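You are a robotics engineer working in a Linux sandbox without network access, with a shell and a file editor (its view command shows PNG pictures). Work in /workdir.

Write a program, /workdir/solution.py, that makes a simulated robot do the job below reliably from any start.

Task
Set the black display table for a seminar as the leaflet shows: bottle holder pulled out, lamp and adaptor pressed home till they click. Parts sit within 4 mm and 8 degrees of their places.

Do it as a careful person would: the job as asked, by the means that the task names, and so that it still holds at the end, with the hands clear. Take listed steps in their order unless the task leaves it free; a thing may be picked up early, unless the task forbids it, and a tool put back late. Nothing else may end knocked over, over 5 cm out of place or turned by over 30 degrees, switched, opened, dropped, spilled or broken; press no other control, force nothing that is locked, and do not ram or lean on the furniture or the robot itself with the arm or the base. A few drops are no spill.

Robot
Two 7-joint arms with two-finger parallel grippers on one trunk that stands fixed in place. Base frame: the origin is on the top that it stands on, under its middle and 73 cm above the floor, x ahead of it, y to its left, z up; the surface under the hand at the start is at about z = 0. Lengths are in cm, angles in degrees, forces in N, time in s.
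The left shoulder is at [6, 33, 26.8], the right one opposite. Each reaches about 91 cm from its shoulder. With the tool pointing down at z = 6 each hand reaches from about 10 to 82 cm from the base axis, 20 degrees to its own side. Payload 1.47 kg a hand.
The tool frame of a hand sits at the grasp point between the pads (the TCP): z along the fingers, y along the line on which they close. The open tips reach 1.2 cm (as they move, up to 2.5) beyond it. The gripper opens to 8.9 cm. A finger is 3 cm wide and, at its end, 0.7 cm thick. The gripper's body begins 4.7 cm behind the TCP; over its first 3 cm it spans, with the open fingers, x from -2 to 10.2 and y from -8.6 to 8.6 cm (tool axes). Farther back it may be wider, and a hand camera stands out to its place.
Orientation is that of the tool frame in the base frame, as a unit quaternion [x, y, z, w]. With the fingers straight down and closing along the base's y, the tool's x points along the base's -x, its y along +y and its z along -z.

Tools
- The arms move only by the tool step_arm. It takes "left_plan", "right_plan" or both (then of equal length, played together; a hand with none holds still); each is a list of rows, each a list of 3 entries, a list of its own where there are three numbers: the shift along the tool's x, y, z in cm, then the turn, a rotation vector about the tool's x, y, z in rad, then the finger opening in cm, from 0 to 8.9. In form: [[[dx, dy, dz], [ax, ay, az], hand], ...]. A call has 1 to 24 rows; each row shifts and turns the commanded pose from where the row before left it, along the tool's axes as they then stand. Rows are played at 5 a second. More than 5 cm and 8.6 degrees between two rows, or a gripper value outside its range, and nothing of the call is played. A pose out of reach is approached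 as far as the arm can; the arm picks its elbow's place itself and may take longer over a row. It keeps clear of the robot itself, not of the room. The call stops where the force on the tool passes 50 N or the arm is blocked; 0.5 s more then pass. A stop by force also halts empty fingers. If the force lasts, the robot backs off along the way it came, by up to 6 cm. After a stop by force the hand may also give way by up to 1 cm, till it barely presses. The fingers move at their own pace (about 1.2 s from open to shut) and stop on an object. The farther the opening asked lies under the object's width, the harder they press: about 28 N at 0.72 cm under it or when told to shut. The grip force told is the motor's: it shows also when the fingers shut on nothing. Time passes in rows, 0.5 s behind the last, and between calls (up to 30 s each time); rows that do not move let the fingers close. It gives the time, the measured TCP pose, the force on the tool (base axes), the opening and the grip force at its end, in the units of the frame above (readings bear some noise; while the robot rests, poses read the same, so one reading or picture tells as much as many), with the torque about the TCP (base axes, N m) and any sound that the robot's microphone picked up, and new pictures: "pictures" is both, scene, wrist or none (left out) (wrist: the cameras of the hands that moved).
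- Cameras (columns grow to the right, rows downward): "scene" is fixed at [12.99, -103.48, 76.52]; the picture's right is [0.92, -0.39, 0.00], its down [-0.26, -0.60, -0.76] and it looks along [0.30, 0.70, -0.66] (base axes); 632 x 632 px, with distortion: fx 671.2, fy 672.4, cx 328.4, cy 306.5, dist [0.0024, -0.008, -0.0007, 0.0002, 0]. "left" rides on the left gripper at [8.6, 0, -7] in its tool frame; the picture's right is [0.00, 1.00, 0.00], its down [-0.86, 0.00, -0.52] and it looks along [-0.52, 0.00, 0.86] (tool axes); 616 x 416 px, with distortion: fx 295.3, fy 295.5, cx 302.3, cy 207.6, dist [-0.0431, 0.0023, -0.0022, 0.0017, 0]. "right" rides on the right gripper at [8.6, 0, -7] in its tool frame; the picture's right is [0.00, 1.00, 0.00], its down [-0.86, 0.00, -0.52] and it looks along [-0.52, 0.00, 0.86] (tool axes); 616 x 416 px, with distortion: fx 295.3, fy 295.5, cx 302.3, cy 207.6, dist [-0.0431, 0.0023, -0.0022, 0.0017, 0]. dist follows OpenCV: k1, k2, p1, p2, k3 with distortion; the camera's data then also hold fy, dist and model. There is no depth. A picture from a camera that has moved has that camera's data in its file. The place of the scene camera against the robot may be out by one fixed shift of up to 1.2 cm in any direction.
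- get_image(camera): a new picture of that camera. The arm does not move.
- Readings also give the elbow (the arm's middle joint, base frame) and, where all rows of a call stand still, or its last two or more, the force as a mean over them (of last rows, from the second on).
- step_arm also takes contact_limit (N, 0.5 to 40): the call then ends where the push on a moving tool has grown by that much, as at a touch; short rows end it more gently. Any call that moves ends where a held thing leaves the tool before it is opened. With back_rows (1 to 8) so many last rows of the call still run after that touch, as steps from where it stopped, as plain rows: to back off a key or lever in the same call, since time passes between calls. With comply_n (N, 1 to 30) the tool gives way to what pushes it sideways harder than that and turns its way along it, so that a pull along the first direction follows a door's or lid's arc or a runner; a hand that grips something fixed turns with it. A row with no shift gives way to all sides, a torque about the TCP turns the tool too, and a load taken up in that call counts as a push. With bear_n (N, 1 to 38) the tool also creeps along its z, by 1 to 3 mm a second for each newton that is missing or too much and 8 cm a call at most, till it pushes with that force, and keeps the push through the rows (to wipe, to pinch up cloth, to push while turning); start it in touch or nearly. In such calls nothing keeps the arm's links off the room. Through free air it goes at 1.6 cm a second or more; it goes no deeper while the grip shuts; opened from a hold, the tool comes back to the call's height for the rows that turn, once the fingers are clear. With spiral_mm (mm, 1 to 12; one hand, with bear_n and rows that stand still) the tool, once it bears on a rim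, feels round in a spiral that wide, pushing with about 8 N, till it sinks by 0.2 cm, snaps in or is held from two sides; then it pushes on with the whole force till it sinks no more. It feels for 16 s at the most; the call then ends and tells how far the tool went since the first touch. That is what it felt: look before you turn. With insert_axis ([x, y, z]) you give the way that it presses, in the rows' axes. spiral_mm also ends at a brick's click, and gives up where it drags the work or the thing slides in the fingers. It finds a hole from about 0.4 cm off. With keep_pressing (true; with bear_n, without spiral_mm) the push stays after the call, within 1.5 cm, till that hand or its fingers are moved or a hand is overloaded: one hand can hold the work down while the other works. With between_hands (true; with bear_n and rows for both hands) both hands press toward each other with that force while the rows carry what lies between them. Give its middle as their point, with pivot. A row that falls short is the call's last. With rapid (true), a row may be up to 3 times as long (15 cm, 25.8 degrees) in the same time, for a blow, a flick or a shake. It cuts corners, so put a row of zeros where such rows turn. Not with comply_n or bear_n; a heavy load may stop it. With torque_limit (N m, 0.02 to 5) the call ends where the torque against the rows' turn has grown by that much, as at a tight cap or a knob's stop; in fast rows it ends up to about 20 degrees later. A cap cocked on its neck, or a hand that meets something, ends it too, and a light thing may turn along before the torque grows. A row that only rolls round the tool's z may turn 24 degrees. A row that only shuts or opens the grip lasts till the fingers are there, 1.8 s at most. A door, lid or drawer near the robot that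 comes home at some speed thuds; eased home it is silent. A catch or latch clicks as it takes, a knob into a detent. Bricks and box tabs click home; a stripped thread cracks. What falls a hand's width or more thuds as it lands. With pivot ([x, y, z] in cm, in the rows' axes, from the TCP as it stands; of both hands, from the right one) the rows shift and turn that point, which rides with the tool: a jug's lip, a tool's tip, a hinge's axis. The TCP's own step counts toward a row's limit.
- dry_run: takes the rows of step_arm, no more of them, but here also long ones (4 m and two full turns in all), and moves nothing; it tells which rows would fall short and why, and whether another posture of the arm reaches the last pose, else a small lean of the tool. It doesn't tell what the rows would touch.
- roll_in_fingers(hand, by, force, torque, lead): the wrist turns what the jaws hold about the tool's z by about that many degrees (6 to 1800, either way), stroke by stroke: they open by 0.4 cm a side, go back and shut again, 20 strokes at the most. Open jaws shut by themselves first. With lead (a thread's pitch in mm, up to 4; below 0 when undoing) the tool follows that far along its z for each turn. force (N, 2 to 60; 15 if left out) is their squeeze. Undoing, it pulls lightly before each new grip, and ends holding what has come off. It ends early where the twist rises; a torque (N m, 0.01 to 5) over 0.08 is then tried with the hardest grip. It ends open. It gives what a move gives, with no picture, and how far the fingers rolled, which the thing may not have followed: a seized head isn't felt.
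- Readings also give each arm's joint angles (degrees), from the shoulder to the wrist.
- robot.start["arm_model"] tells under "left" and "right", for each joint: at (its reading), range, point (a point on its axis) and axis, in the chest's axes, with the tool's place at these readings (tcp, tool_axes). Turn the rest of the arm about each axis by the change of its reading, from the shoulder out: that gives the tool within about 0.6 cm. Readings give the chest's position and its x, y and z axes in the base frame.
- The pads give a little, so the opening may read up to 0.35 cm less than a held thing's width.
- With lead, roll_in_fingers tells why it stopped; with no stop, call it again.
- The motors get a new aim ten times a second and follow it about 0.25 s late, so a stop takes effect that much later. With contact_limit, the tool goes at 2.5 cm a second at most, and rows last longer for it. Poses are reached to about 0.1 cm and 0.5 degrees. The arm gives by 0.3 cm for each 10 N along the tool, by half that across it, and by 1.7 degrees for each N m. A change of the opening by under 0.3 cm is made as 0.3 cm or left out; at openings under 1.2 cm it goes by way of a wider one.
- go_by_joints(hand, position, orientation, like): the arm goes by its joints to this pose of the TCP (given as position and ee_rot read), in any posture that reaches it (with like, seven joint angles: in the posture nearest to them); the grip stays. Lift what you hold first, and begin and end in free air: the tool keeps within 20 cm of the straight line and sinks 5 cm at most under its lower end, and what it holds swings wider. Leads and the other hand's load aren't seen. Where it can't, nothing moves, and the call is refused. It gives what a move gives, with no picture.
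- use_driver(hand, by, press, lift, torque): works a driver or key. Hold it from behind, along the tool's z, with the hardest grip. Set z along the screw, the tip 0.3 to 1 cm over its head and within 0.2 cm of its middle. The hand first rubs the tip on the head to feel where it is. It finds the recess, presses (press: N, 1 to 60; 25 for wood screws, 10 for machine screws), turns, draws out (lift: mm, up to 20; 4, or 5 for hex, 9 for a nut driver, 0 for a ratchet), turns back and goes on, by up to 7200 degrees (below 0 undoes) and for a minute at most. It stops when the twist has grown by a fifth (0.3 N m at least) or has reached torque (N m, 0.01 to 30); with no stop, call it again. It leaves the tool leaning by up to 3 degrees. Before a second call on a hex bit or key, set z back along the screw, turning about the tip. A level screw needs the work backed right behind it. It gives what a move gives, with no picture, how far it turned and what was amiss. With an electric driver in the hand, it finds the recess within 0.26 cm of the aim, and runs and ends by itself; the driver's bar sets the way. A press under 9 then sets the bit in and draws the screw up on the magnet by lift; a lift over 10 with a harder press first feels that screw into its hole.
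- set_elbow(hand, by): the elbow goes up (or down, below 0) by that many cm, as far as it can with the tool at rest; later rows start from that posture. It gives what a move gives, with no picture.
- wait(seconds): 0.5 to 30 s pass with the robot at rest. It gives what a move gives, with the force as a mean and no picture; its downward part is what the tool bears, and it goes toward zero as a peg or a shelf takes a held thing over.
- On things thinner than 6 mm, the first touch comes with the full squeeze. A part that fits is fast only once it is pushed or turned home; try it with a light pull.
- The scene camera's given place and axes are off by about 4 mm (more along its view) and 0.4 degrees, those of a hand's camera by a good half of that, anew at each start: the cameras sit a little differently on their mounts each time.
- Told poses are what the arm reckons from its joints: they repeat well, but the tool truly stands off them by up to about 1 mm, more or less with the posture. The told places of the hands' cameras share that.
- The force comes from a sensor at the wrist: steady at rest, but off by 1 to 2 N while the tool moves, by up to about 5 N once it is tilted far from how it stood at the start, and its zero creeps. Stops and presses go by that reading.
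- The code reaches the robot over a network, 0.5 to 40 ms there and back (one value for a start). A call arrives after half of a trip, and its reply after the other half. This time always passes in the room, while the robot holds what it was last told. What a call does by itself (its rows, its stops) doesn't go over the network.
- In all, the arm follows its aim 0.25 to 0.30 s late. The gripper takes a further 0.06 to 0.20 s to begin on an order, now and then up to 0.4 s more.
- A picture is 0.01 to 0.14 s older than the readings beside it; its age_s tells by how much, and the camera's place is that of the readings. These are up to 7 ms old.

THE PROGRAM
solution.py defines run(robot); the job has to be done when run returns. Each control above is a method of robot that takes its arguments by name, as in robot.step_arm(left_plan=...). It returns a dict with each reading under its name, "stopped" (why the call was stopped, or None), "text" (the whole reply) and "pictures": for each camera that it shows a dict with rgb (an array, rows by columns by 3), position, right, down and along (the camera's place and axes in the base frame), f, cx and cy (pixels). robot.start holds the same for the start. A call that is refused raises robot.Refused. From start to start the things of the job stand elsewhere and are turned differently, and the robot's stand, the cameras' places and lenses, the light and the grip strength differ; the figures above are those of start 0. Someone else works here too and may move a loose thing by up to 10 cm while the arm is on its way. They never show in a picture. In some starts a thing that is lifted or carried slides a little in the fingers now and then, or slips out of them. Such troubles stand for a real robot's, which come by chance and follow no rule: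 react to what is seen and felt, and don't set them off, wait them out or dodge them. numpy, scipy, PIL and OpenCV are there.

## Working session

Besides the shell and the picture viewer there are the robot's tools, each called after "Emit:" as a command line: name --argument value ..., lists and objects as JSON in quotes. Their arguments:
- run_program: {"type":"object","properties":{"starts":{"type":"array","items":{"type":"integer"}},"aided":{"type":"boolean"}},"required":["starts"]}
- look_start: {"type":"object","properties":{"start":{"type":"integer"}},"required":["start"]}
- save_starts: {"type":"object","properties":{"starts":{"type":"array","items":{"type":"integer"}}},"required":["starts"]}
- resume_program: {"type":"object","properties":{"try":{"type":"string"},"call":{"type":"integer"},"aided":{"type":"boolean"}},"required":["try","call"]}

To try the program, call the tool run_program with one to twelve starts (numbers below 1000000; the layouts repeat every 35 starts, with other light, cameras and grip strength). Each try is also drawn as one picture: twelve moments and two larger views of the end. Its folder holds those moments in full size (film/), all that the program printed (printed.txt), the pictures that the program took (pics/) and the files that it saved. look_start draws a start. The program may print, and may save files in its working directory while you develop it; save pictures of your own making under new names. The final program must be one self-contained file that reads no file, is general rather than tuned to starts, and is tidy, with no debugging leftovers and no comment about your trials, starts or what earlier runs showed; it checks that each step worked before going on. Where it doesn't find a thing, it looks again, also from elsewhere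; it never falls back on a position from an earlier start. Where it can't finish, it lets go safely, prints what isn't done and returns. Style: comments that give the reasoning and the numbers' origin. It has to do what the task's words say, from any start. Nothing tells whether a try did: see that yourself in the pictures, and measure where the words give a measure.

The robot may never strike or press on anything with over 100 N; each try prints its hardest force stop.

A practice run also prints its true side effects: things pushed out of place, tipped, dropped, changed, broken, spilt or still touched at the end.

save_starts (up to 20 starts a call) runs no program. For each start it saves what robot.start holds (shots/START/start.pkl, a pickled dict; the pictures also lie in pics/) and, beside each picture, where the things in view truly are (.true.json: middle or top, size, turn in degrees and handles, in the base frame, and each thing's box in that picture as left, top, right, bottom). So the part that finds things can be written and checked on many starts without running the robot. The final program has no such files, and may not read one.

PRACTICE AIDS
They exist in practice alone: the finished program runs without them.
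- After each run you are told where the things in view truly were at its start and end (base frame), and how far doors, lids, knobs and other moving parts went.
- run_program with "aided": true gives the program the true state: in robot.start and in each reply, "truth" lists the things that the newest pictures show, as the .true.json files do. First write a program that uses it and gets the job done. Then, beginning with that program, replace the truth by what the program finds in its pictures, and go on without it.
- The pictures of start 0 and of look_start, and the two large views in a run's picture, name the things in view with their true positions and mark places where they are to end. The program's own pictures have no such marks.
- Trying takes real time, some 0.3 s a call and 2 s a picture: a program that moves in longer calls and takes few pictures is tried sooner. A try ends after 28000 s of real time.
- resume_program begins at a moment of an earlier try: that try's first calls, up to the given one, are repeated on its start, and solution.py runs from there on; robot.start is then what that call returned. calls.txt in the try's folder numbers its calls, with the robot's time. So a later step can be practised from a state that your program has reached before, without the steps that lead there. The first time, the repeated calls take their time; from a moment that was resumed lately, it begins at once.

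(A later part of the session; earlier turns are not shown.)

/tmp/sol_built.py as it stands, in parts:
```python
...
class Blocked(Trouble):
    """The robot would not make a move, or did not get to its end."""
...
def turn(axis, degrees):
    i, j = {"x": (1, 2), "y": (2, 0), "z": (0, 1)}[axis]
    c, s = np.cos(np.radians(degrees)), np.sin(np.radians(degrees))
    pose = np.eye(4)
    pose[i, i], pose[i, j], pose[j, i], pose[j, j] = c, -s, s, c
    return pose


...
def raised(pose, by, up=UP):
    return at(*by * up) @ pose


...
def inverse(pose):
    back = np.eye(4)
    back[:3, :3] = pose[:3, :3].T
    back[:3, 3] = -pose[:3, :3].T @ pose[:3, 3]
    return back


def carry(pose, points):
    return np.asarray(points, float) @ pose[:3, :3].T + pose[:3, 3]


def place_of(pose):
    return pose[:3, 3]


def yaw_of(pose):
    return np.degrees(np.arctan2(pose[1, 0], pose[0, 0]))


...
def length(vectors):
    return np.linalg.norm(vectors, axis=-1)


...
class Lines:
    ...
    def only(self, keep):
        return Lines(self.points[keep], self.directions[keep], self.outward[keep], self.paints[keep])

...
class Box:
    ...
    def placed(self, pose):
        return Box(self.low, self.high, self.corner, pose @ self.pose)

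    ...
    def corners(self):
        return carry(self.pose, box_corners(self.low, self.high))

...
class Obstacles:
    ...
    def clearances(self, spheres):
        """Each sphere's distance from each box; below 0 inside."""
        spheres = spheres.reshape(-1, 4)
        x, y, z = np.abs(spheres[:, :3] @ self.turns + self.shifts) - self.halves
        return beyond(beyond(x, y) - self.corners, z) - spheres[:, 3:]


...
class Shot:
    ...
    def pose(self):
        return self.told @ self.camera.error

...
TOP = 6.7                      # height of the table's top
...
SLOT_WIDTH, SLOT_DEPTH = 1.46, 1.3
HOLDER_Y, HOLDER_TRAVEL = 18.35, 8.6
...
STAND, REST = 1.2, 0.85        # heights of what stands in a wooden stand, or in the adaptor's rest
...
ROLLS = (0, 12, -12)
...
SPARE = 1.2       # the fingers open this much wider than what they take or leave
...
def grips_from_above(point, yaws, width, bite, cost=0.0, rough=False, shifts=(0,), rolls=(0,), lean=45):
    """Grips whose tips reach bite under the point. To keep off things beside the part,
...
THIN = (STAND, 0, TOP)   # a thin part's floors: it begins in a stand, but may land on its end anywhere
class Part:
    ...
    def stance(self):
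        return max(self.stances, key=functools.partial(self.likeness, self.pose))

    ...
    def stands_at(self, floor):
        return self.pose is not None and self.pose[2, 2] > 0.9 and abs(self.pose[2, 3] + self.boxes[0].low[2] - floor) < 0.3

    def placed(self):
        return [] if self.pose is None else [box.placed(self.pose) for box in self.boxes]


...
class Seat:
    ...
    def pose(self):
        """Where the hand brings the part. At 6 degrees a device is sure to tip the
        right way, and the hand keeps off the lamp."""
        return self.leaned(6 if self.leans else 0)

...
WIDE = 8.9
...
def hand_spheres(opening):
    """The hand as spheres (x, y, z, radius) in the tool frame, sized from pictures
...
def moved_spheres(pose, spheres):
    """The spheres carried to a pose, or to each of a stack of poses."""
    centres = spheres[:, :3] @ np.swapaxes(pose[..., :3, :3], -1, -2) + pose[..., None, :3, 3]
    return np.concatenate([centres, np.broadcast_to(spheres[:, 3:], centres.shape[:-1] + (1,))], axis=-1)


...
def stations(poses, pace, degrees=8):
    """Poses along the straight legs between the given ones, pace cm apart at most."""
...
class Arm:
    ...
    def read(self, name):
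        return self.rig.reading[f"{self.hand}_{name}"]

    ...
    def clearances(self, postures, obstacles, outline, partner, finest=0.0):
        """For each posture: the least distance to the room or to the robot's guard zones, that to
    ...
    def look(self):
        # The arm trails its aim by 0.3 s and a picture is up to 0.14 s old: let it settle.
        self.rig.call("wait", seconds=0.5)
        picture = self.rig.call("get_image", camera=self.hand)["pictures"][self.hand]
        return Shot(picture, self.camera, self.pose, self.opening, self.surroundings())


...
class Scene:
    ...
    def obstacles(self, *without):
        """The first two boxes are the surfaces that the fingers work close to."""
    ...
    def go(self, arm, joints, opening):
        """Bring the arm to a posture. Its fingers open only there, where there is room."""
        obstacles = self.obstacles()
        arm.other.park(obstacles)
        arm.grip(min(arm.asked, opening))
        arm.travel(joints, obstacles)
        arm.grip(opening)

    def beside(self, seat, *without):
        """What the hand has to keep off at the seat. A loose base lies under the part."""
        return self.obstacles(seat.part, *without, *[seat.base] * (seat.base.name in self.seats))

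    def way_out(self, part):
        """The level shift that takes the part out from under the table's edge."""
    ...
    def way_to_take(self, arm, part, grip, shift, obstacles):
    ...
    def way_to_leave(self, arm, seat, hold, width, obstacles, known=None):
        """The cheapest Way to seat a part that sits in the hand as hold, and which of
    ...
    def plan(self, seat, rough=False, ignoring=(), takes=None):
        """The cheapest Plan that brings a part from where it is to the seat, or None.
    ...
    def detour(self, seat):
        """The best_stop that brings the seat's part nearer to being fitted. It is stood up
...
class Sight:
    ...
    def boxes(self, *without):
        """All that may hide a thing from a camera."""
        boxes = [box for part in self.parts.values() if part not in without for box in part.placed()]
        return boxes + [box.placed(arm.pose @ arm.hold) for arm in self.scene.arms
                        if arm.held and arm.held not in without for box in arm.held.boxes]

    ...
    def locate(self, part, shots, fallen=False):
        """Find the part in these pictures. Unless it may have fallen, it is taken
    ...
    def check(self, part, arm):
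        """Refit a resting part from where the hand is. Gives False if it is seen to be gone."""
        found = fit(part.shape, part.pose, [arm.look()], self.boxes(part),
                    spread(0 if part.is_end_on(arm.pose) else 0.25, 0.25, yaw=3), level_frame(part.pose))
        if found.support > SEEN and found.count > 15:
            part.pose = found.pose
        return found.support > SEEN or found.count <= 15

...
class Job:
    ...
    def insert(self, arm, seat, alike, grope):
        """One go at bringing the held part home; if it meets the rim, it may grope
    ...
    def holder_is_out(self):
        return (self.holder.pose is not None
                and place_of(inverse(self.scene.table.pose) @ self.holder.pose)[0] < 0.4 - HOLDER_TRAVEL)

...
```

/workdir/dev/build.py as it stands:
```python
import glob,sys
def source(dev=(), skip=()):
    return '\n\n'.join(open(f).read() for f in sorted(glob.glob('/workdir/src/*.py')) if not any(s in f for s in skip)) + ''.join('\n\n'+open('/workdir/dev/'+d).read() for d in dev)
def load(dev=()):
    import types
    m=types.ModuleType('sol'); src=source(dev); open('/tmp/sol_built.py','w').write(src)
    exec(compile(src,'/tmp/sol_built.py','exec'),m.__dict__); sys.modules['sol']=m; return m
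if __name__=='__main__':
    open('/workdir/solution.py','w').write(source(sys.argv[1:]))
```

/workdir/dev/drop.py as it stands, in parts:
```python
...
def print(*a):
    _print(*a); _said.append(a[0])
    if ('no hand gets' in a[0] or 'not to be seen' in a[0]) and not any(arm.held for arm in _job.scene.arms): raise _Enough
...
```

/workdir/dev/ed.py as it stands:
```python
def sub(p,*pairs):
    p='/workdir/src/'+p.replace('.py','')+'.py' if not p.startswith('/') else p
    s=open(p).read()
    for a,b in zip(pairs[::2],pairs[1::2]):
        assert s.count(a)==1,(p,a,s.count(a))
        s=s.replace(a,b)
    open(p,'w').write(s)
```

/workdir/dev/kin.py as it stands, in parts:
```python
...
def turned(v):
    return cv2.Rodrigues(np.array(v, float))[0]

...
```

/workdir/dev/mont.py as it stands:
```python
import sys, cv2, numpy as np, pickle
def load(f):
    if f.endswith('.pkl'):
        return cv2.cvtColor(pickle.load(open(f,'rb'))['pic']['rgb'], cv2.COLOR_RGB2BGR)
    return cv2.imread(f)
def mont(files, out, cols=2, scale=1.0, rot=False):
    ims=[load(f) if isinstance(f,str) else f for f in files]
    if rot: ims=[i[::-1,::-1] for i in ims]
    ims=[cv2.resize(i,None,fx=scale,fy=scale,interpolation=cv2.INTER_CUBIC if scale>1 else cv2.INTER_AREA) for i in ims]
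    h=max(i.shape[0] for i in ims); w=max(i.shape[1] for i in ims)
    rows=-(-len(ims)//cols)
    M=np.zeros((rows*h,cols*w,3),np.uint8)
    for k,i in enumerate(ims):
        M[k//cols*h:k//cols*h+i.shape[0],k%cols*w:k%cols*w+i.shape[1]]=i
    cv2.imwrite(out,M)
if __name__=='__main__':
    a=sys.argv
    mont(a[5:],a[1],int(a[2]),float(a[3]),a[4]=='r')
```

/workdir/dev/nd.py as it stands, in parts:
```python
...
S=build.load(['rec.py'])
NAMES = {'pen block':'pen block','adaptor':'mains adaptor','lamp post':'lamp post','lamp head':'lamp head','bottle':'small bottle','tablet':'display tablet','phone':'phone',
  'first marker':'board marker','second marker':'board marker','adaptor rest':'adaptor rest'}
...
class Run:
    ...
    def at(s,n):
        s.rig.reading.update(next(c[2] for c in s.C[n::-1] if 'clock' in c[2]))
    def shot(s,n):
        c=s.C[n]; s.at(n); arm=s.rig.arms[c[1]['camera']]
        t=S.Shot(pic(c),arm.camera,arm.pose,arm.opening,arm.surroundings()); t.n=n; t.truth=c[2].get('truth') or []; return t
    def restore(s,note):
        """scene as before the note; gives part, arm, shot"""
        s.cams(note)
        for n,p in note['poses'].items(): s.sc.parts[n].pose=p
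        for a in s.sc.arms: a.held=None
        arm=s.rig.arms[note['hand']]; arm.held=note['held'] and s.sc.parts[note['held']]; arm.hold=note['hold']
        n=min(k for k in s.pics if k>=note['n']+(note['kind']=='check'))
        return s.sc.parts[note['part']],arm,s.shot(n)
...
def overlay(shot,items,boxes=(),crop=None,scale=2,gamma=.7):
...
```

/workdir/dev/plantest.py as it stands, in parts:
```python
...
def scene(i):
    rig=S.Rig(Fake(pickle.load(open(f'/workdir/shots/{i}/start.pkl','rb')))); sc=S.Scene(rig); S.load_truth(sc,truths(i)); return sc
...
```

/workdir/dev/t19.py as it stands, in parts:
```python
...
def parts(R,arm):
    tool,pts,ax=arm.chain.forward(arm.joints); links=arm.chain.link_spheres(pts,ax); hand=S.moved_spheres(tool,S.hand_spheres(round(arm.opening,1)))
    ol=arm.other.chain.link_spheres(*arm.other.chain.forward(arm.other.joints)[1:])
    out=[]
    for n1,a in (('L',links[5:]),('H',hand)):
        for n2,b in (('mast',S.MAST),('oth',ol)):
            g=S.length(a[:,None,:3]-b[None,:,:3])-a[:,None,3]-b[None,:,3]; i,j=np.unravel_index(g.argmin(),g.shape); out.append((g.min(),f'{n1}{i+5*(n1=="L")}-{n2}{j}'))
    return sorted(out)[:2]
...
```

View /workdir/v/a.png

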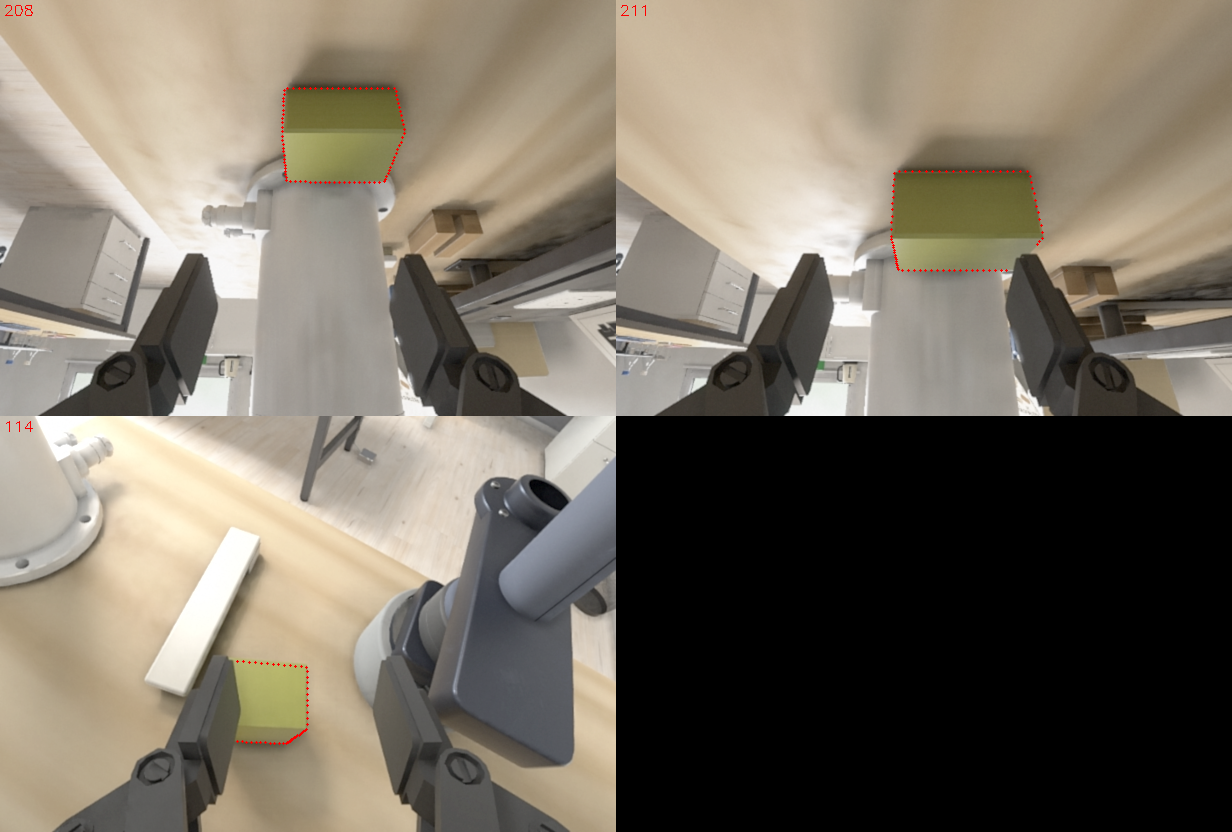

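```bash
cd /workdir && cat dev/ed.py; cat src/10_geometry.py | sed -n '28,109p'; cat src/35_fitting.py
```

```text
def sub(p,*pairs):
    p='/workdir/src/'+p.replace('.py','')+'.py' if not p.startswith('/') else p
    s=open(p).read()
    for a,b in zip(pairs[::2],pairs[1::2]):
        assert s.count(a)==1,(p,a,s.count(a))
        s=s.replace(a,b)
    open(p,'w').write(s)
# Poses: 4 x 4 matrices, lengths in cm, angles in degrees unless named otherwise
# ---------------------------------------------------------------------------

def at(x=0.0, y=0.0, z=0.0):
    pose = np.eye(4)
    pose[:3, 3] = x, y, z
    return pose


def turn(axis, degrees):
    i, j = {"x": (1, 2), "y": (2, 0), "z": (0, 1)}[axis]
    c, s = np.cos(np.radians(degrees)), np.sin(np.radians(degrees))
    pose = np.eye(4)
    pose[i, i], pose[i, j], pose[j, i], pose[j, j] = c, -s, s, c
    return pose


def flat(x, y, yaw, z=0.0):
    return at(x, y, z) @ turn("z", yaw)


def raised(pose, by, up=UP):
    return at(*by * up) @ pose


def twist(six):
    """The pose made of a shift (cm) and a rotation vector (rad)."""
    pose = at(*six[:3])
    pose[:3, :3] = cv2.Rodrigues(np.array(six[3:], float))[0]
    return pose


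def rotation_vector(pose):
    return cv2.Rodrigues(np.ascontiguousarray(pose[:3, :3]))[0].ravel()


def inverse(pose):
    back = np.eye(4)
    back[:3, :3] = pose[:3, :3].T
    back[:3, 3] = -pose[:3, :3].T @ pose[:3, 3]
    return back


def carry(pose, points):
    return np.asarray(points, float) @ pose[:3, :3].T + pose[:3, 3]


def place_of(pose):
    return pose[:3, 3]


def yaw_of(pose):
    return np.degrees(np.arctan2(pose[1, 0], pose[0, 0]))


def level_frame(pose):
    """The upright frame at the pose whose x lies under the pose's x."""
    return flat(pose[0, 3], pose[1, 3], yaw_of(pose), pose[2, 3])


def length(vectors):
    return np.linalg.norm(vectors, axis=-1)


def unit(vectors):
    return vectors / np.maximum(length(vectors), 1e-9)[..., None]


def gap(a, b):
    """Distance (cm) and angle (degrees) between two poses."""
    return length(place_of(a) - place_of(b)), np.degrees(length(rotation_vector(inverse(a) @ b)))


def between(a, b, share):
    """The pose that share of the way from a to b, along a straight line."""
    pose = a @ twist([0, 0, 0, *(share * rotation_vector(inverse(a) @ b))])
    pose[:3, 3] = place_of(a) + share * (place_of(b) - place_of(a))
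    return pose


# Fingers straight down, closing along y, the hand's camera on the robot's side.
DOWN = turn("y", 180)
# ---------------------------------------------------------------------------
# Finding shapes in pictures, and fitting them to the edges there
# ---------------------------------------------------------------------------

# support is the share of the shape's visible lines that lie on edges of the right
# colour, and count how many points of them are visible.
Fit = collections.namedtuple("Fit", "pose support count")
Trace = collections.namedtuple("Trace", "shot points pixels across paints slopes")


def spread(x=0.0, y=0.0, z=0.0, roll=0.0, pitch=0.0, yaw=0.0):
    """How far a pose may be off (one standard deviation), in cm and rad."""
    return np.maximum([x, y, z, *np.radians([roll, pitch, yaw])], 1e-5)


def traces(shape, pose, shots, boxes):
    """The shape's lines in each of the pictures that shows some."""
    for shot in shots:
        lines = shot.lines(shape, pose, boxes)
        if len(lines) > 3:
            points, (pixels, across) = carry(pose, lines.points), shot.draw(lines, pose)
            yield Trace(shot, points, pixels, across, lines.paints, shot.slopes(points, across))


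def lever(trace, frame):
    """Pixels across each line for each cm and rad by which it moves in that frame."""
    local, slopes = carry(inverse(frame), trace.points), trace.slopes @ frame[:3, :3]
    return np.hstack([slopes, np.cross(local, slopes)])


def nearest_edges(trace, reach):
    """The offsets and weights of the edges within reach cm, or 2 pixels, of the lines."""
    pixels = np.ceil(max(2.0, reach * np.median(length(trace.slopes))))
    return trace.shot.edges(trace.pixels, trace.across, trace.paints, pixels)


def robust_step(levers, offsets, weights, moved, spreads):
    """The least squares step onto the edges, with outliers given less and less say."""
    step = np.zeros(len(moved))
    for scale in (3.0, 1.5, 1.0, 0.7, 0.7):
        weighted = levers.T * (weights / (1 + ((offsets - levers @ step) / scale) ** 2))
        step = np.linalg.solve(weighted @ levers + np.diag(spreads ** -2), weighted @ offsets - moved / spreads ** 2)
    return step


def best_leap(seen, frame, spreads):
    """Of many motions within the spreads, the one that puts most lines on edges.
    This keeps a fit from settling on the nearest edge when that is the wrong one."""
    motions = np.random.default_rng(0).standard_normal((1500, 6)) * np.linspace(0, 1.3, 1500)[:, None] ** 0.3
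    merit, count = np.zeros(len(motions)), 0
    for trace in seen:
        shifts = (motions * spreads) @ lever(trace, frame).T
        reach = np.ceil(min(40.0, np.percentile(np.abs(shifts), 99) + 2))
        strength = step_up(trace.shot.edge_strength(trace.pixels, trace.across, trace.paints, reach)[1], 0.015, 0.15)
        blur = 1.5 + reach / 10
        strength = np.pad(cv2.GaussianBlur(strength.astype(np.float32), (31, 1), blur), ((0, 0), (1, 1)))
        columns = np.clip(np.round(2 * (shifts + reach)).astype(int) + 1, 0, strength.shape[1] - 1)
        merit += strength[np.arange(len(strength)), columns].sum(axis=1)
        count += len(strength)
    return motions[np.argmax(merit / max(count, 1) - 0.002 * (motions ** 2).sum(axis=1))] * spreads


def fit(shape, pose, shots, boxes, spreads, frame=None, leaps=1):
    """Fit the shape to the pictures' edges, starting from pose. The spreads are in frame,
    else along the base's axes at the shape's middle. The boxes hide what is behind them."""
    frame = at(*carry(pose, shape.middle)) if frame is None else frame
    moved, start = np.zeros(6), inverse(frame) @ pose
    for stage, reach in enumerate([None] * leaps + [0.3, 0.15, 0.1]):
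        here = frame @ twist(moved)
        seen = list(traces(shape, here @ start, shots, boxes))
        if not seen:
            return Fit(pose, 0.0, 0)
        pivot = at(*place_of(here) - place_of(frame)) @ frame
        if reach is None:
            moved += best_leap(seen, pivot, spreads / 2 ** stage)
        else:
            offsets, weights = np.hstack([nearest_edges(trace, reach) for trace in seen])
            levers = np.vstack([lever(trace, pivot) for trace in seen])
            step = robust_step(levers, offsets, weights, moved, spreads)
            moved += step
    # An edge counts if it lies within a pixel and a half, or within a millimetre.
    near = np.abs(offsets - levers @ step) < np.maximum(1.5, 0.1 * length(levers[:, :3]))
    painted = np.concatenate([paint_inside(trace) for trace in seen])
    return Fit(frame @ twist(moved) @ start, float((weights * near * painted).mean()), len(weights))


def paint_inside(trace):
    """How well the colour just inside each line matches; 1 where it has no colour."""
    match = np.ones(len(trace.points))
    for paint in set(trace.paints) - {"", "light", "dark"}:
        rows = trace.paints == paint
        match[rows] = pick(trace.shot.painted(paint), (trace.pixels - 2.5 * trace.across)[rows])
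    return 0.3 + 0.7 * match


def calibrate(shape, pose, shots, boxes):
    """Fit the cameras' mounts and the place of a shape that stands level, together.
    Seen from all sides, an error of the one cannot pass for an error of the other."""
    cameras = list(dict.fromkeys(shot.camera for shot in shots))
    spreads = np.concatenate([spread(1, 1, yaw=2)] + [spread(0.3, 0.3, 0.3, 0.4, 0.4, 0.4)] * len(cameras))
    moved, start = np.zeros(len(spreads)), pose
    for reach in (0.6, 0.4, 0.25, 0.15, 0.1):
        levers, edges = [], []
        for trace in traces(shape, pose, shots, boxes):
            levers.append(np.hstack([lever(trace, pose)] + [
                -lever(trace, trace.shot.pose) * (camera is trace.shot.camera) for camera in cameras]))
            edges.append(nearest_edges(trace, reach))
        moved += robust_step(np.vstack(levers), *np.hstack(edges), moved, spreads)
        pose = start @ twist(moved[:6])
        for camera, error in zip(cameras, moved[6:].reshape(-1, 6)):
            camera.error = twist(error)
    return pose


def agreement(paint, points, shots, boxes):
    """How well the pictures that show each point agree that it has this colour."""
    votes, views = np.zeros(len(points)), np.zeros(len(points))
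    for shot in shots:
        seen = shot.sees(points, boxes)
        if seen.any():
            votes[seen] += pick(shot.painted(paint), shot.project(points[seen]))
            views += seen
    # A place that few pictures show says little either way.
    return (votes + 0.1) / (views + 0.5)


def stencil(corners, cell):
    """Weights that give the mean inside a level outline less the mean just around it."""
    half = int(length(corners[:, :2]).max() / cell) + 5
    inside = np.zeros((2 * half + 1, 2 * half + 1), np.uint8)
    cv2.fillConvexPoly(inside, np.round((corners[:, 1::-1] / cell + half) * 16).astype(np.int32), 1, shift=4)
    around = cv2.dilate(inside, np.ones((9, 9), np.uint8)) - inside
    return inside / inside.sum() - around / around.sum()


def sightings(faces, yaws, area, level, shots, boxes):
    """The likeliest level poses, at that height and within the Box area, for a thing with
    these faces; each with its merit, 0 to 1. The pictures are laid over each other at the height of each face:
    there alone they agree on that face's colour, and its outline is sought in that."""
    cell = max(0.25, min(np.ptp(face.corners[:, :2], axis=0).min() for face in faces) / 20)
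    grid = np.stack(np.meshgrid(*(np.arange(area.low[i], area.high[i], cell) for i in (0, 1)), level,
                                indexing="ij"), axis=-1)[:, :, 0]
    merits = 0
    for face in faces:
        points = carry(area.pose, grid.reshape(-1, 3)) + face.corners[0, 2] * UP
        agreed = agreement(face.paint, points, shots, boxes).reshape(grid.shape[:2])
        merits += np.array([cv2.filter2D(agreed, -1, stencil(carry(turn("z", yaw), face.corners), cell))
                            for yaw in yaws]) / len(faces)
    merit, turned, found = merits.max(axis=0), merits.argmax(axis=0), []
    while len(found) < 4 and merit.max() > 0.25:
        best = np.unravel_index(merit.argmax(), merit.shape)
        found.append((area.pose @ flat(*grid[best][:2], yaws[turned[best]], level), merit[best]))
        merit[length(grid - grid[best]) < 2.5] = 0
    return found
```

```bash
cd /workdir && cat > /tmp/e.py <<'E'
import sys; sys.path.insert(0,'/workdir/dev')
from ed import sub
sub('40_parts','''            size, grips = np.ptp(corners, axis=0), []
            for point, (width, yaws) in itertools.product([*points, *others], [(size[1], (0, 180)), (size[0], (90, 270))]):
                # A finger under its foot would be in the way at its seat; a flat part has no foot.
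                footed = abs((turn("z", yaws[0])[:3, 1] @ turned[:3, :3])[2]) > 0.5 and width > size.min()
                rough = footed or point in others
                if width < WIDE - SPARE:
                    grips += grips_from_above((*carry(turned, point)[:2], corners[:, 2].max()), yaws, width,
                                              min(size[2] - 0.25, 4.2), 1 + rough, rough,
                                              rolls=ROLLS if size[2] > 2.5 and point == points[0] else (0,), lean=60)
''','''            size, grips, done = np.ptp(corners, axis=0), [], set()
            for point, (across, yaws) in itertools.product([*points, *others], [(1, (0, 180)), (0, (90, 270))]):
                width, spot = size[across], np.r_[carry(turned, point)[:2].round(2), corners[:, 2].max()]
                spot[across] = 0
                # A finger under its foot would be in the way at its seat; a flat part has no foot.
                rough = (abs(turned[across, 2]) > 0.5 and width > size.min()) or point in others
                if width < WIDE - SPARE and (across, *spot) not in done:
                    done.add((across, *spot))
                    grips += grips_from_above(spot, yaws, width, min(size[2] - 0.25, 4.2), 1 + rough, rough,
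                                              rolls=ROLLS if size[2] > 2.5 else (0,), lean=60)
''',
'''THIN = (STAND, 0, TOP)   # a thin part's floors: it begins in a stand, but may land on its end anywhere
''','''THIN = (STAND, 0, TOP)   # a thin part's floors: it begins in a stand, but may land on its end anywhere
DEVICE = (*THIN, 3, TOP - SLOT_DEPTH)   # a device also on its stand's top, or in its slot
''',
'floors=(*THIN, TOP - SLOT_DEPTH), tell=showing','floors=DEVICE, tell=showing',
'floors=(*THIN, TOP - SLOT_DEPTH), tell=red_back','floors=DEVICE, tell=red_back')
sub('55_motion','''        self.width = None      # and the opening that it was taken with
''','''        self.width = None      # and the opening that it was taken with
        self.trail = []        # the postures by which it came to where it is
''',
'''searched through raised and drawn-in copies of both ends. Flying too low costs
        extra, and so does carrying a part high."""''','''searched through raised and drawn-in copies of both ends, and the way that it came.
        Flying too low costs extra, and so does carrying a part high."""''',
'''[:max(0, 30 - len(nodes))]
''','''[:max(0, 30 - len(nodes))]
        nodes += self.trail
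''',
'''            raise Blocked(f"no free way for the {self.hand} arm")
''','''            raise Blocked(f"no free way for the {self.hand} arm")
        self.trail = [self.joints, *way]
''')
sub('70_sight','''                if found:
                    self.scene.go(arm, found[0], WIDE)
                    shots.append(arm.look())
                    break
''','''                with contextlib.suppress(Blocked):
                    if found:
                        self.scene.go(arm, found[0], WIDE)
                        shots.append(arm.look())
                        break
''')
sub('80_job','''        out = min(HOLDER_TRAVEL, -carry(inverse(table.pose), place_of(arm.pose @ arm.hold))[0])
        holder.pose = table.pose @ at(-out, HOLDER_Y)
''','''        out = -carry(inverse(table.pose), place_of(arm.pose @ arm.hold))[0]
        holder.pose = table.pose @ at(-min(out, HOLDER_TRAVEL), HOLDER_Y)
''','''        if not (self.sight.check(holder, arm) and self.holder_is_out):
''','''        if not (self.sight.check(holder, arm) and self.holder_is_out and out > HOLDER_TRAVEL - 0.45):
''','''    def holder_is_out(self):
        return (self.holder.pose is not None
                and place_of(inverse(self.scene.table.pose) @ self.holder.pose)[0] < 0.4 - HOLDER_TRAVEL)
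''','''    def holder_is_out(self):
        """As the camera has it, which looks along the runner and so is good to 0.5 cm only."""
        return (self.holder.pose is not None
                and place_of(inverse(self.scene.table.pose) @ self.holder.pose)[0] < 0.8 - HOLDER_TRAVEL)
''')
E
python3 /tmp/e.py; grep -h -A1 "== pull" runs/02[12]_*/log.txt | grep check | awk '{print $7}' | tr -d '[,' | sort -n | tr '\n' ' '; echo; grep -h -B1 "== bottle" runs/02[12]_*/log.txt | grep "bottle holder" | awk '{print $7}' | tr -d '[,' | sort -n | tr '\n' ' '; echo
python3 - <<'E'
import sys; sys.path.insert(0,'/workdir/dev')
from nd import *
import re
for d in sorted(glob.glob('/workdir/runs/021_*'))[:12]:
    R=Run(d); L=open(d+'/log.txt').read().split('\n'); i=[k for k,l in enumerate(L) if l.startswith('== pull')][0]
    n=int([l for l in L[i:] if 'TOUCH' in l][0].split()[1]); R.at(n-1); a=[a for a in R.sc.arms if not a.is_parked][0]; p=S.place_of(a.pose); R.at(n); print(round(S.length(S.place_of(a.pose)-p),2),a.force,end='; ')
E
```

```text
-8.14 -8.13 -8.13 -8.13 -8.12 -8.11 -0.28 -0.21 -0.19 -0.18 -0.17 -0.16 -0.06 -0.05 -0.04 -0.03 -0.0 0.17 0.17 
-8.83 -8.81 -8.77 -8.76 -8.74 -8.72 -8.69 -8.67 -8.67 -8.66 -8.66 -8.65 -8.62 -8.61 -8.59 -8.59 -8.56 -8.42 
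0.35 [ 0.1 -0.1 -2.7]; 5.38 [ 0.3 -0.2 -2.8]; 5.41 [-0.6 -0.5 -1.9]; 0.4 [ 0.5  1.1 -2. ]; 5.32 [-0.4 -0.1 -3.3]; 5.31 [ 0.  -0.9 -2.7]; 0.43 [-0.3  0.1 -2.5]; 8.62 [ 2.   0.  -0.1]; 0.39 [ 0.8 -0.1 -2.3]; 5.34 [ 0.6  0.2 -2.1]; 0.36 [-0.2  0.3 -2.7]; 5.42 [-0.2  1.1 -2.5]; 
```

```bash
cd /workdir && for d in runs/0{10,15,16,17,18,19,20,21,22}_*; do [ -f $d/log.txt ] && awk -v d=$(basename $d) '/^== /{p=$2" "$3} /^!!.*(slipped out|held thing left)/{m=($0~/slipped/)?"lift/ins":"way"; getline; g=$0; sub(/ +LETGO /,"",g); getline; l=$0; sub(/ +[0-9]+ locate /,"",l); print d, m, g, "->", substr(l,1,75)}' $d/log.txt; done | cut -c1-170
```

```text
016_start102 way   186 locate bottle 3 False  -> bottle 7 ([-11.6, 2.4, 2.9], 'up -0.0') err [4.45, -14.31, -0.0] yaw 0.0 ti
016_start102 way !! 333 Not done: put the adaptor in its place -> !! 333 Not done: put the lamp post in its place
016_start88 lift/ins   195 locate adaptor 3 ([-26.7, 12.4, 1.5], 'up 0.0') err [0.16, -0.01, -0.0] yaw -0.2 tilt 90 -> == adaptor 195 338.3 cpu 57.32
018_start52 lift/ins pen block True [3.61, -12.82, 11.61] -> pen block 4 ([-14.9, -14.8, 1.6], 'up', [-0.0, 1.0, 0.0]) err [0.06, -0.06,
018_start88 way adaptor True [19.65, 4.15, 44.6] -> adaptor 4 ([-25.1, 35.1, 1.5], 'up', [-0.0, 1.0, 0.0]) err [0.15, 0.02, -0.
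021_start190 way second marker True [42.16, 11.86, 23.93] -> second marker 4 ([13.1, 16.0, 12.6], 'up', [0.0, -0.0, 1.0]) err [-0.05, -0
021_start190 way second marker True [41.41, 10.38, 25.86] -> second marker 4 ([12.0, 12.8, 12.6], 'up', [0.0, -0.0, 1.0]) err [0.04, 0.0
021_start191 lift/ins tablet True [39.72, -31.68, 19.78] -> tablet 4 ([9.7, -29.8, 8.1], 'up', [0.0, -0.0, 1.0]) err [-0.05, -0.17, 0.0
021_start191 lift/ins phone True [38.44, -36.36, 20.52] -> phone 4 ([8.6, -34.3, 8.2], 'up', [0.0, -0.0, 1.0]) err [-0.03, -0.0, 0.0] 
021_start198 lift/ins pen block True [10.29, -5.54, 11.21] -> pen block 4 ([-18.2, 17.0, 2.2], 'up', [-0.0, 0.0, 1.0]) err [0.03, 0.07, -
021_start199 lift/ins bottle True [26.14, 22.44, 21.6] -> bottle 4 ([-3.8, 23.9, 8.3], 'up', [-0.0, -0.0, 1.0]) err [-0.05, -0.04, -0
022_start205 way bottle True [26.2, 10.97, 33.56] ->    # 799 step_arm 1519.2 head pan, tilt: [-1.5, 61.2]
022_start213 way pen block True [23.33, -26.39, 18.11] -> pen block 4 ([-18.5, 8.2, 1.6], 'up', [0.0, 1.0, 0.0]) err [0.02, -0.09, -0
```

```bash
cd /workdir && python3 - <<'E'
import sys; sys.path.insert(0,'/workdir/dev')
from ed import sub
sub('40_parts','rolls=ROLLS if size[2] > 2.5 else (0,), lean=60)','rolls=ROLLS if size[2] > 2.5 and point == points[0] else (0,), lean=60)')
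sub('80_job',' and self.holder_is_out and out > HOLDER_TRAVEL - 0.45):',' and self.holder_is_out):')
E
cat dev/falls.py | head -30; python3 dev/falls.py '022_*' | cut -c1-230
```

```text
"""one line for each forced fall"""
import sys,re,glob
for d in sorted(g for a in sys.argv[1:] for g in glob.glob('/workdir/runs/'+a)):
    L=open(d+'/log.txt').read().split('\n'); cur=None; out=[]
    for l in L:
        if m:=re.match(r'DROPPED ([a-z ]+) (\d+) from (\[.*?\]) to (.*)',l): cur=[m[1].split()[-1],m[2],m[3].replace('.0',''),m[4]]; out.append(cur)
        elif cur is not None:
            if m:=re.match(r' +(\d+) locate ([a-z ]+) (\d+) \((\[.*?\]), .up., (\[.*?\])\)(.*)',l):
                e=re.search(r'err (\[.*?\])',m[6]); e=max(map(abs,eval(e[1]))) if e else -1
                cur.append(('' if m[2].split()[-1]==cur[0] else m[2])+'@'+m[4]+('' if '1.0]' in m[5] and '-1.0]' not in m[5] else m[5])+(' E%.0f'%e if e>1 else ''))
            elif m:=re.match(r'!! (\d+) Trouble: (.*)',l):
                if 'let fall' not in m[2]:
                    t='!'+m[2].replace('the ','')[:28]
                    if t not in cur: cur.append(t)
            elif l.startswith('GAVEUP'): cur.append('GAVEUP')
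            elif 'detour' in l and 'None' not in l and cur[0] in l: cur.append('det')
    print('#',d[-8:])
    for c in out:
        if len(sys.argv)>0 and any(x[0]=='!' or x=='GAVEUP' for x in c) : print('  ',' '.join(c[:11]).replace(', ',',').replace('-0.0','0').replace('0.0,','0,')[:300],'GAVEUP'*('GAVEUP' in c[11:]))
    print('   ok:',' '.join(c[0]+('/' if any('][' in x for x in c[4:]) else '') for c in out if not any(x[0]=='!' or x=='GAVEUP' for x in c)))
# start204
   block 92 [-14,-9,13] [([-15.6,-11.9,3.0],-61.0,90)] @[-15.8,-11.7,3.0][-1.0,0,0.0] det !fingers met something at pen @[-15.7,-11.7,3.0][-1.0,0,0.0] det @[-15.7,-11.7,3.0][-1.0,0,0.0] det 
   head 760 [0,-8,30] [([-20.5,-8.7,1.3],62.0,90)] @[-20.8,-8.6,1.3][0,-1.0,0.0] !no free way for right arm @[-20.6,-8.5,1.3][0,-1.0,0.0] @[-20.6,-8.4,1.3][0,-1.0,0.0] @[-20.4,-8.7,1.3][0,-1.0,0.0] @[-20.4,-8.7,1.3][0,-1.0,0.0] @[
   bottle 927 [-16,12,19] [([-16.2,12.2,8.3],-103.0,0)] @[-16.2,12.2,8.3] !no free way for right arm @[-16.3,12.4,8.3] @[-16.3,12.4,8.3] @[-16.3,12.4,8.3] @[-16.3,12.4,8.3] @[-16.3,12.4,8.3] GAVEUP
   tablet 1151 [12,-32,17] [([12.5,-31.5,8.1],3.0,0)] @[12.5,-31.6,8.1] !no free way for right arm @[12.6,-31.6,8.1] @[12.5,-31.6,8.1] @[12.5,-31.6,8.1] @[12.6,-31.6,8.1] @[12.6,-31.6,8.1] GAVEUP
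   phone 1296 [13,-36,18] [([12.6,-36.3,10.0],8.0,0)] @[12.6,-36.0,8.2] E2 !no free way for right arm @[12.7,-36.0,8.2] E2 @[12.6,-36.0,8.2] E2 @[12.6,-36.0,8.2] E2 @[12.6,-36.0,8.2] E2 @[12.6,-36.0,8.2] E2 GAVEUP
   ok: marker marker adaptor/ post
# start205
   marker 185 [13,32,18] [([9.3,36.8,7.1],-53.0,0),([6.0,23.7,0.7],102.0,90)] !first marker is not to be se GAVEUP 
   head 644 [-17,-14,10] [([-20.8,-10.9,1.0],61.0,180)] !lamp head is not to be seen GAVEUP !left arm did not arrive: sto bottle@[-4.7,10.6,8.3] 
   phone 933 [10,-38,18] [([13.3,-45.9,1.9],-3.0,102)] @[10.9,-38.0,8.2] E8 !phone is no longer where it  @[32.4,-24.0,7.1][0,-1.0,0] E22 !no hand gets at phone GAVEUP 
   ok: block marker/ adaptor/ bottle post tablet
# start206
   head 590 [13,-18,28] [([13.2,-7.8,8.0],92.0,0)] @[13.4,-7.8,8.3][04,06,-1.0] !no hand gets at lamp head GAVEUP 
   tablet 724 [0,-4,26] [([-23.6,2.8,0.5],32.0,90)] @[0.9,-1.7,12.4][09,09,0.99] E25 !tablet was not gripped: fing @[2.8,-1.3,11.7] E26 @[2.9,-1.3,13.2] E27 @[2.8,-1.0,11.7] E26 @[2.9,-1.1,13.3] E27 @[2.8,-1.0,11.8] E26 GAVEUP
   ok: bottle block/ marker marker adaptor/ post phone
# start208
   block 109 [-5,8,12] [([-4.7,8.2,2.2],-113.0,0)] !right hand fell short of its @[-4.8,8.1,2.2] 
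   adaptor 326 [-3,27,12] [([-0.1,25.2,1.5],71.0,90)] @[-0.1,25.1,1.5][0,1.0,0.0] !no hand gets at adaptor GAVEUP 
   head 427 [6,-21,31] [([-2.7,-18.8,1.0],-109.0,0)] @[-2.7,-18.9,1.0] !no hand gets at bottle holde GAVEUP 
   ok: marker marker post tablet phone
# start209
   head 554 [6,-16,26] [([-3.5,-21.3,1.3],-100,90)] @[-3.6,-21.3,1.3][0,1.0,0] !no hand gets at lamp head GAVEUP !bottle holder is not all way GAVEUP 
   ok: block marker marker/ adaptor/ post tablet phone
# start212
   tablet 656 [2,-33,17] [([-1.2,-34.1,8.1],2.0,4)] @[-1.3,-34.2,8.1] !no hand gets at tablet GAVEUP 
   phone 692 [4,-29,25] [([-7.8,-25.9,0.4],95.0,90)] @[-7.8,-25.9,0.5][0.01,-1.0,0.0] !no hand gets at phone GAVEUP 
   ok: block marker marker/ adaptor/ post head bottle/
# start213
   block 100 [-5,7,12] [([-5.4,7.2,2.2],48.0,0)] @[-5.4,7.2,2.2] !left arm did not arrive: sto @[-18.5,8.2,1.6][0,1.0,0.0] det !fingers met something at pen !no free way for left arm GAVEUP GAVEUP
   head 336 [-13,-16,14] [([-19.6,-9.5,1.3],-136.0,90)] @[-19.7,-9.6,1.3][0,-1.0,0.0] det !lamp head did not go home @[8.7,-10,7.7] @[-5.5,-44.2,1.0] E34 !no hand gets at lamp head GAVEUP 
   bottle 656 [-7,23,18] [([-6.4,18.5,8.3],-73.0,0)] @[-6.5,18.5,8.3] det !bottle did not stay where it @[-10.5,37.1,8.3] 
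   tablet 787 [3,-23,39] [([-28.9,-23.0,6.9],175.0,180)] @[3.0,-2.1,12.3][-0.11,0.03,0.99] E32 !tablet was not gripped: fing @[2.9,-1.6,12.3] E32 @[2.8,-1.6,12.3] E32 @[2.9,-1.4,12.3] E32 @[2.9,-1.5,12.3] E32 @[2.9,-1.5,12.3] E32 
   ok: post phone
# start214
   block 100 [-22,-3,12] [([-18.5,-3.1,1.6],-91.0,90)] @[-18.5,-3.0,1.6][0,1.0,0] !pen block is no longer where @[-15.0,1.4,1.6][0,1.0,0] 
   tablet 727 [0,-4,25] [([-17.5,-1.7,0.5],95.0,90)] @[2.3,-2.5,12.3][03,-0.11,0.99] E20 !tablet was not gripped: fing @[2.5,-1.3,13.4] E20 @[2.7,-1.1,12.3] E20 @[2.9,-1.0,12.3] E20 @[2.4,-0.6,13.3] E20 @[2.4,-0.8,13.4] E20 GAVEUP
   phone 958 [0,-38,19] [([0.6,-37.8,10.0],24.0,0)] @[0.7,-38.7,8.2] E2 !phone is no longer where it  @[0.7,-38.9,8.2] E2 !phone was not gripped: finge @[3.9,-45.2,2.4][06,0.99,-0.13] !no hand gets at phone GAVEUP 
   ok: marker marker adaptor/ post head bottle
```

```bash
cd /workdir && cat dev/fall.py | head -40; cat dev/why.py | head -40
```

```text
"""fall.py part n seed : dry recovery from made-up fallen poses"""
from dry import *
import dry as D
name=sys.argv[1]; N=int(sys.argv[2]); seed=int(sys.argv[3]) if len(sys.argv)>3 else 0
only=[int(a) for a in sys.argv[4:]]
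for k in range(seed,seed+N):
    rng=np.random.default_rng(k); i=int(rng.choice([j for j in range(35) if j!=20]))
    rb=Robot(i); job=S.Job(rb); job.rig.reading.update(rb.reply()); sc=job.scene; out=[]
    try: load_truth(sc,TR[i])
    except KeyError: continue
    D.stub(job,rb,out)
    for h in S.HANDS: rb.q[h]=job.rig.arms[h].parked.copy()
    job.rig.reading.update(rb.reply())
    for n,seat in sc.seats.items():
        if seat.base.name=='bottle holder': seat.base.pose=sc.table.pose@S.at(-S.HOLDER_TRAVEL,S.HOLDER_Y)
        if n==name: break
        seat.part.pose=seat.rest; seat.clicked=True
    part=seat.part; src=S.place_of(part.pose).copy(); dst=S.place_of(seat.pose)
    if S.STAND in part.floors: part.stand=part.pose
    ob=sc.obstacles(part); body=np.vstack([S.MAST]+[a.spheres()[:5] for a in sc.arms])
    cands=[j for j,s in enumerate(part.stances) if s.level<3.5 and (not only or j in only)]
    while True:
        j=int(rng.choice(cands)); st=part.stances[j]; u=rng.choice([0,rng.random()]); xy=(src+(dst-src)*u)[:2]+rng.normal(0,7,2)
        loc=S.carry(S.inverse(sc.table.pose),[*xy,0]); z=S.TOP if loc[0]>1 and abs(loc[1])<26 else 0
        P=S.flat(*xy,rng.uniform(0,360),z+st.level)@st.turned; sp=S.moved_spheres(P,part.spheres)
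        if xy[0]>0 and ob.clearances(sp).min()>-0.02 and S.sphere_gaps(sp,body)>0: break
    part.pose=P; t0=time.time()
    try: job.install(seat); ok='OK'
    except S.Trouble as e: ok='FAIL '+str(e)
    print(k,'L%d'%i,'st',j,'base',S.place_of(P).round().astype(int).tolist(),'tab',loc[:2].round().astype(int).tolist(),'yaw',round(S.yaw_of(P)),'|',' '.join(o for o in out if o[0]!='^').replace(', ',','),ok[:40],'%.0fs'%(time.time()-t0),flush=True)
import sys,time; sys.path.insert(0,'/workdir/dev')
import build,numpy as np,glob; from calls import *
S=build.load(['rec.py','stub.py'])
class Fake:
    def __init__(s,start): s.start=start
def scene(d,upto):
    C=numbered(d); rig=S.Rig(Fake(C[0][2])); sc=S.Scene(rig)
    S.load_truth(sc,[t for c in C for t in c[2].get('truth') or []])
    for name,seat in sc.seats.items():
        if name=='bottle': sc.parts['bottle holder'].pose=sc.parts['bottle holder'].pose@S.at(-8.6)
        if name==upto: return sc,seat
        seat.part.pose=seat.rest
def names(sc,*wo): return ['worktop']+[p.name for p in sc.parts.values() if p not in wo for b in p.placed()]+['sur%d'%i for i in range(len(S.SURROUNDINGS))]
if __name__=='__main__':
    sc,seat=scene(sys.argv[1],sys.argv[2]); part=seat.part; ob=sc.obstacles(part); N=names(sc,part)
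    print(np.round(part.pose[:3,3],1), np.round(sc.table.pose[:3,3],1))
    for g in part.grips[:int(sys.argv[3])]:
        o=[]
        for T in (part.pose@g.tool, seat.pose@g.tool):
            c=ob.clearances(S.moved_spheres(S.stations([S.raised(T,9),T],1.2),S.hand_spheres(round(g.width+1.6,1)))).min(0)
            o.append(' '.join('%s %.1f'%(N[i],c[i]) for i in np.argsort(c)[:2] if c[i]<2))
        r=[]
        for arm in sc.arms:
            t=sc.way_to_take(arm,part,g,ob); l=sc.way_to_leave(arm,seat,S.inverse(g.tool),g.width,ob)
            q=arm.chain.solve(part.pose@g.tool)
            r.append((arm.hand[0],t and round(float(t[0]),1),l and round(float(l[0][0]),1)))
        print(np.round(g.tool[0,3],1),round(S.yaw_of(part.pose@g.tool@S.DOWN)),round(g.cost,1),o,r)
```

```bash
cd /workdir && cat > dev/case.py <<'E'
"""case.py run n_drop [why]: relocate the fallen part from that run's pictures, plan, explain"""
from nd import *
import re
def names(sc,*wo): return ['worktop']+[p.name for p in sc.parts.values() if p not in wo for b in p.placed()]+['sur%d'%i for i in range(len(S.SURROUNDINGS))]
def setup(run,n):
    R=Run(run); L=open(R.d+'/log.txt').read().split('\n'); sc=R.sc
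    note=[x for x in R.notes if x['n']<n][-1]; R.restore(note); part=sc.parts[note['part']]
    if part.is_thin and part.stands_at(S.STAND): part.stand=part.pose
    for a in sc.arms: a.held=None
    m=[int(l.split()[0]) for l in L if re.match(r' +\d+ locate '+part.name,l) and int(l.split()[0])>n][0]
    for s in sc.seats.values(): s.clicked=True
    shots=[R.shot(k) for k in R.pics if n<k<=m and R.C[k][1]['camera']!='scene']
    return R,sc,part,shots
def why(sc,part,seat,count=400):
    ob=sc.obstacles(part); N=names(sc,part); tally={}; shift=sc.way_out(part); print('shift',shift)
    for g in part.stance.grips[:count]:
        T=part.pose@g.tool
        c=ob.clearances(S.moved_spheres(S.stations([S.raised(T,9,part.up),T],1.2),S.hand_spheres(round(g.width+1.2,1)))).min(0)
        bad=[N[i] for i in np.argsort(c)[:2] if c[i]<(0.15 if i<2 else 0.35)]
        if not bad:
            for arm in sc.arms:
                t=sc.way_to_take(arm,part,g,shift,ob); l=t and sc.way_to_leave(arm,seat,S.inverse(g.tool),g.width,sc.beside(seat))
                bad.append(arm.hand[0]+(':take' if not t else ':leave' if not l else ':OK'))
        tally.setdefault(' '.join(bad),[]).append(round(g.cost,1))
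    for k,v in tally.items(): print('  ',k,len(v),'mincost',min(v))
if __name__=='__main__':
    R,sc,part,shots=setup(sys.argv[1],int(sys.argv[2])); t0=time.time()
    ok=R.si.locate(part,shots,True); tb=S.inverse(sc.table.pose)
    ts=[t for s in shots for t in s.truth if t['name']==NAMES[part.name]]
    print('found',ok and (S.carry(tb,S.place_of(part.pose)),part.pose[2,:3],round(S.yaw_of(part.pose))),'true',ts and (S.carry(tb,ts[-1]['centre']),ts[-1]['yaw'],ts[-1]['tilt']),'table at',S.place_of(sc.table.pose),'%.0fs'%(time.time()-t0))
    if ok:
        seat=sc.seats[part.name]; p=sc.plan(seat); d=sc.detour(seat); print('plan',p and p.cost,'detour',d and d[0],'%.0fs'%(time.time()-t0))
        if len(sys.argv)>3: why(sc,part,seat)
    cv2.imwrite('/workdir/v/a.png',mont([overlay(s,[(part.shape,part.pose,(0,0,255))] if ok else [],R.si.boxes(part),crop=(ts[-1]['centre'],110),scale=2) for s in shots[:4]],4))
E
cat dev/mont.py; export OMP_NUM_THREADS=1 OPENBLAS_NUM_THREADS=1; python3 dev/case.py 022_start212 656 why;  python3 dev/case.py 022_start212 692 why
```

```text
import sys, cv2, numpy as np, pickle
def load(f):
    if f.endswith('.pkl'):
        return cv2.cvtColor(pickle.load(open(f,'rb'))['pic']['rgb'], cv2.COLOR_RGB2BGR)
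    return cv2.imread(f)
def mont(files, out, cols=2, scale=1.0, rot=False):
    ims=[load(f) if isinstance(f,str) else f for f in files]
    if rot: ims=[i[::-1,::-1] for i in ims]
    ims=[cv2.resize(i,None,fx=scale,fy=scale,interpolation=cv2.INTER_CUBIC if scale>1 else cv2.INTER_AREA) for i in ims]
    h=max(i.shape[0] for i in ims); w=max(i.shape[1] for i in ims)
    rows=-(-len(ims)//cols)
    M=np.zeros((rows*h,cols*w,3),np.uint8)
    for k,i in enumerate(ims):
        M[k//cols*h:k//cols*h+i.shape[0],k%cols*w:k%cols*w+i.shape[1]]=i
    cv2.imwrite(out,M)
if __name__=='__main__':
    a=sys.argv
    mont(a[5:],a[1],int(a[2]),float(a[3]),a[4]=='r')
found (array([ -1.26, -34.23,   8.08]), array([-0.  ,  0.08,  1.  ]), 2) true (array([ -1.21, -34.11,   8.1 ]), 2.0, 4) table at [29.65 -2.   -0.  ] 4s
plan None detour None 4s
shift [0. 0. 0.]
   phone 8 mincost 0.0
   l:take r:take 6 mincost 1.5
found (array([ -7.79, -25.91,   0.51]), array([ 0.01, -1.  ,  0.  ]), 95) true (array([ -7.82, -25.91,   0.4 ]), 95.0, 90) table at [29.65 -2.   -0.  ] 9s
plan None detour None 9s
shift [-0.  0. -0.]
   tablet 19 mincost 2.0
   table tablet 5 mincost 3.5
   l:take r:take 8 mincost 3.5
   tablet table 1 mincost 5.0
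   table lamp head 3 mincost 5.0
   lamp head lamp post 2 mincost 5.0
   lamp head table 6 mincost 6.5
   worktop 4 mincost 6.5
   tablet worktop 1 mincost 6.5
   worktop lamp head 3 mincost 8.0
   tablet device block 1 mincost 8.0
   worktop tablet 1 mincost 8.0Traceback (most recent call last):
  File "/workdir/dev/case.py", line 34, in <module>
    cv2.imwrite('/workdir/v/a.png',mont([overlay(s,[(part.shape,part.pose,(0,0,255))] if ok else [],R.si.boxes(part),crop=(ts[-1]['centre'],110),scale=2) for s in shots[:4]],4))
                                   ~~~~^^^^^^^^^^^^^^^^^^^^^^^^^^^^^^^^^^^^^^^^^^^^^^^^^^^^^^^^^^^^^^^^^^^^^^^^^^^^^^^^^^^^^^^^^^^^^^^^^^^^^^^^^^^^^^^^^^^^^^^^^^^^^^^^^^^^^^^^^
  File "/workdir/dev/mont.py", line 15, in mont
    cv2.imwrite(out,M)
    ~~~~~~~~~~~^^^^^^^
cv2.error: OpenCV(4.12.0) :-1: error: (-5:Bad argument) in function 'imwrite'
> Overload resolution failed:
>  - Expected 'filename' to be a str or path-like object
>  - Expected 'filename' to be a str or path-like object

Traceback (most recent call last):
  File "/workdir/dev/case.py", line 34, in <module>
    cv2.imwrite('/workdir/v/a.png',mont([overlay(s,[(part.shape,part.pose,(0,0,255))] if ok else [],R.si.boxes(part),crop=(ts[-1]['centre'],110),scale=2) for s in shots[:4]],4))
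                                   ~~~~^^^^^^^^^^^^^^^^^^^^^^^^^^^^^^^^^^^^^^^^^^^^^^^^^^^^^^^^^^^^^^^^^^^^^^^^^^^^^^^^^^^^^^^^^^^^^^^^^^^^^^^^^^^^^^^^^^^^^^^^^^^^^^^^^^^^^^^^^
  File "/workdir/dev/mont.py", line 15, in mont
    cv2.imwrite(out,M)
    ~~~~~~~~~~~^^^^^^^
cv2.error: OpenCV(4.12.0) :-1: error: (-5:Bad argument) in function 'imwrite'
> Overload resolution failed:
>  - Expected 'filename' to be a str or path-like object
>  - Expected 'filename' to be a str or path-like object
```

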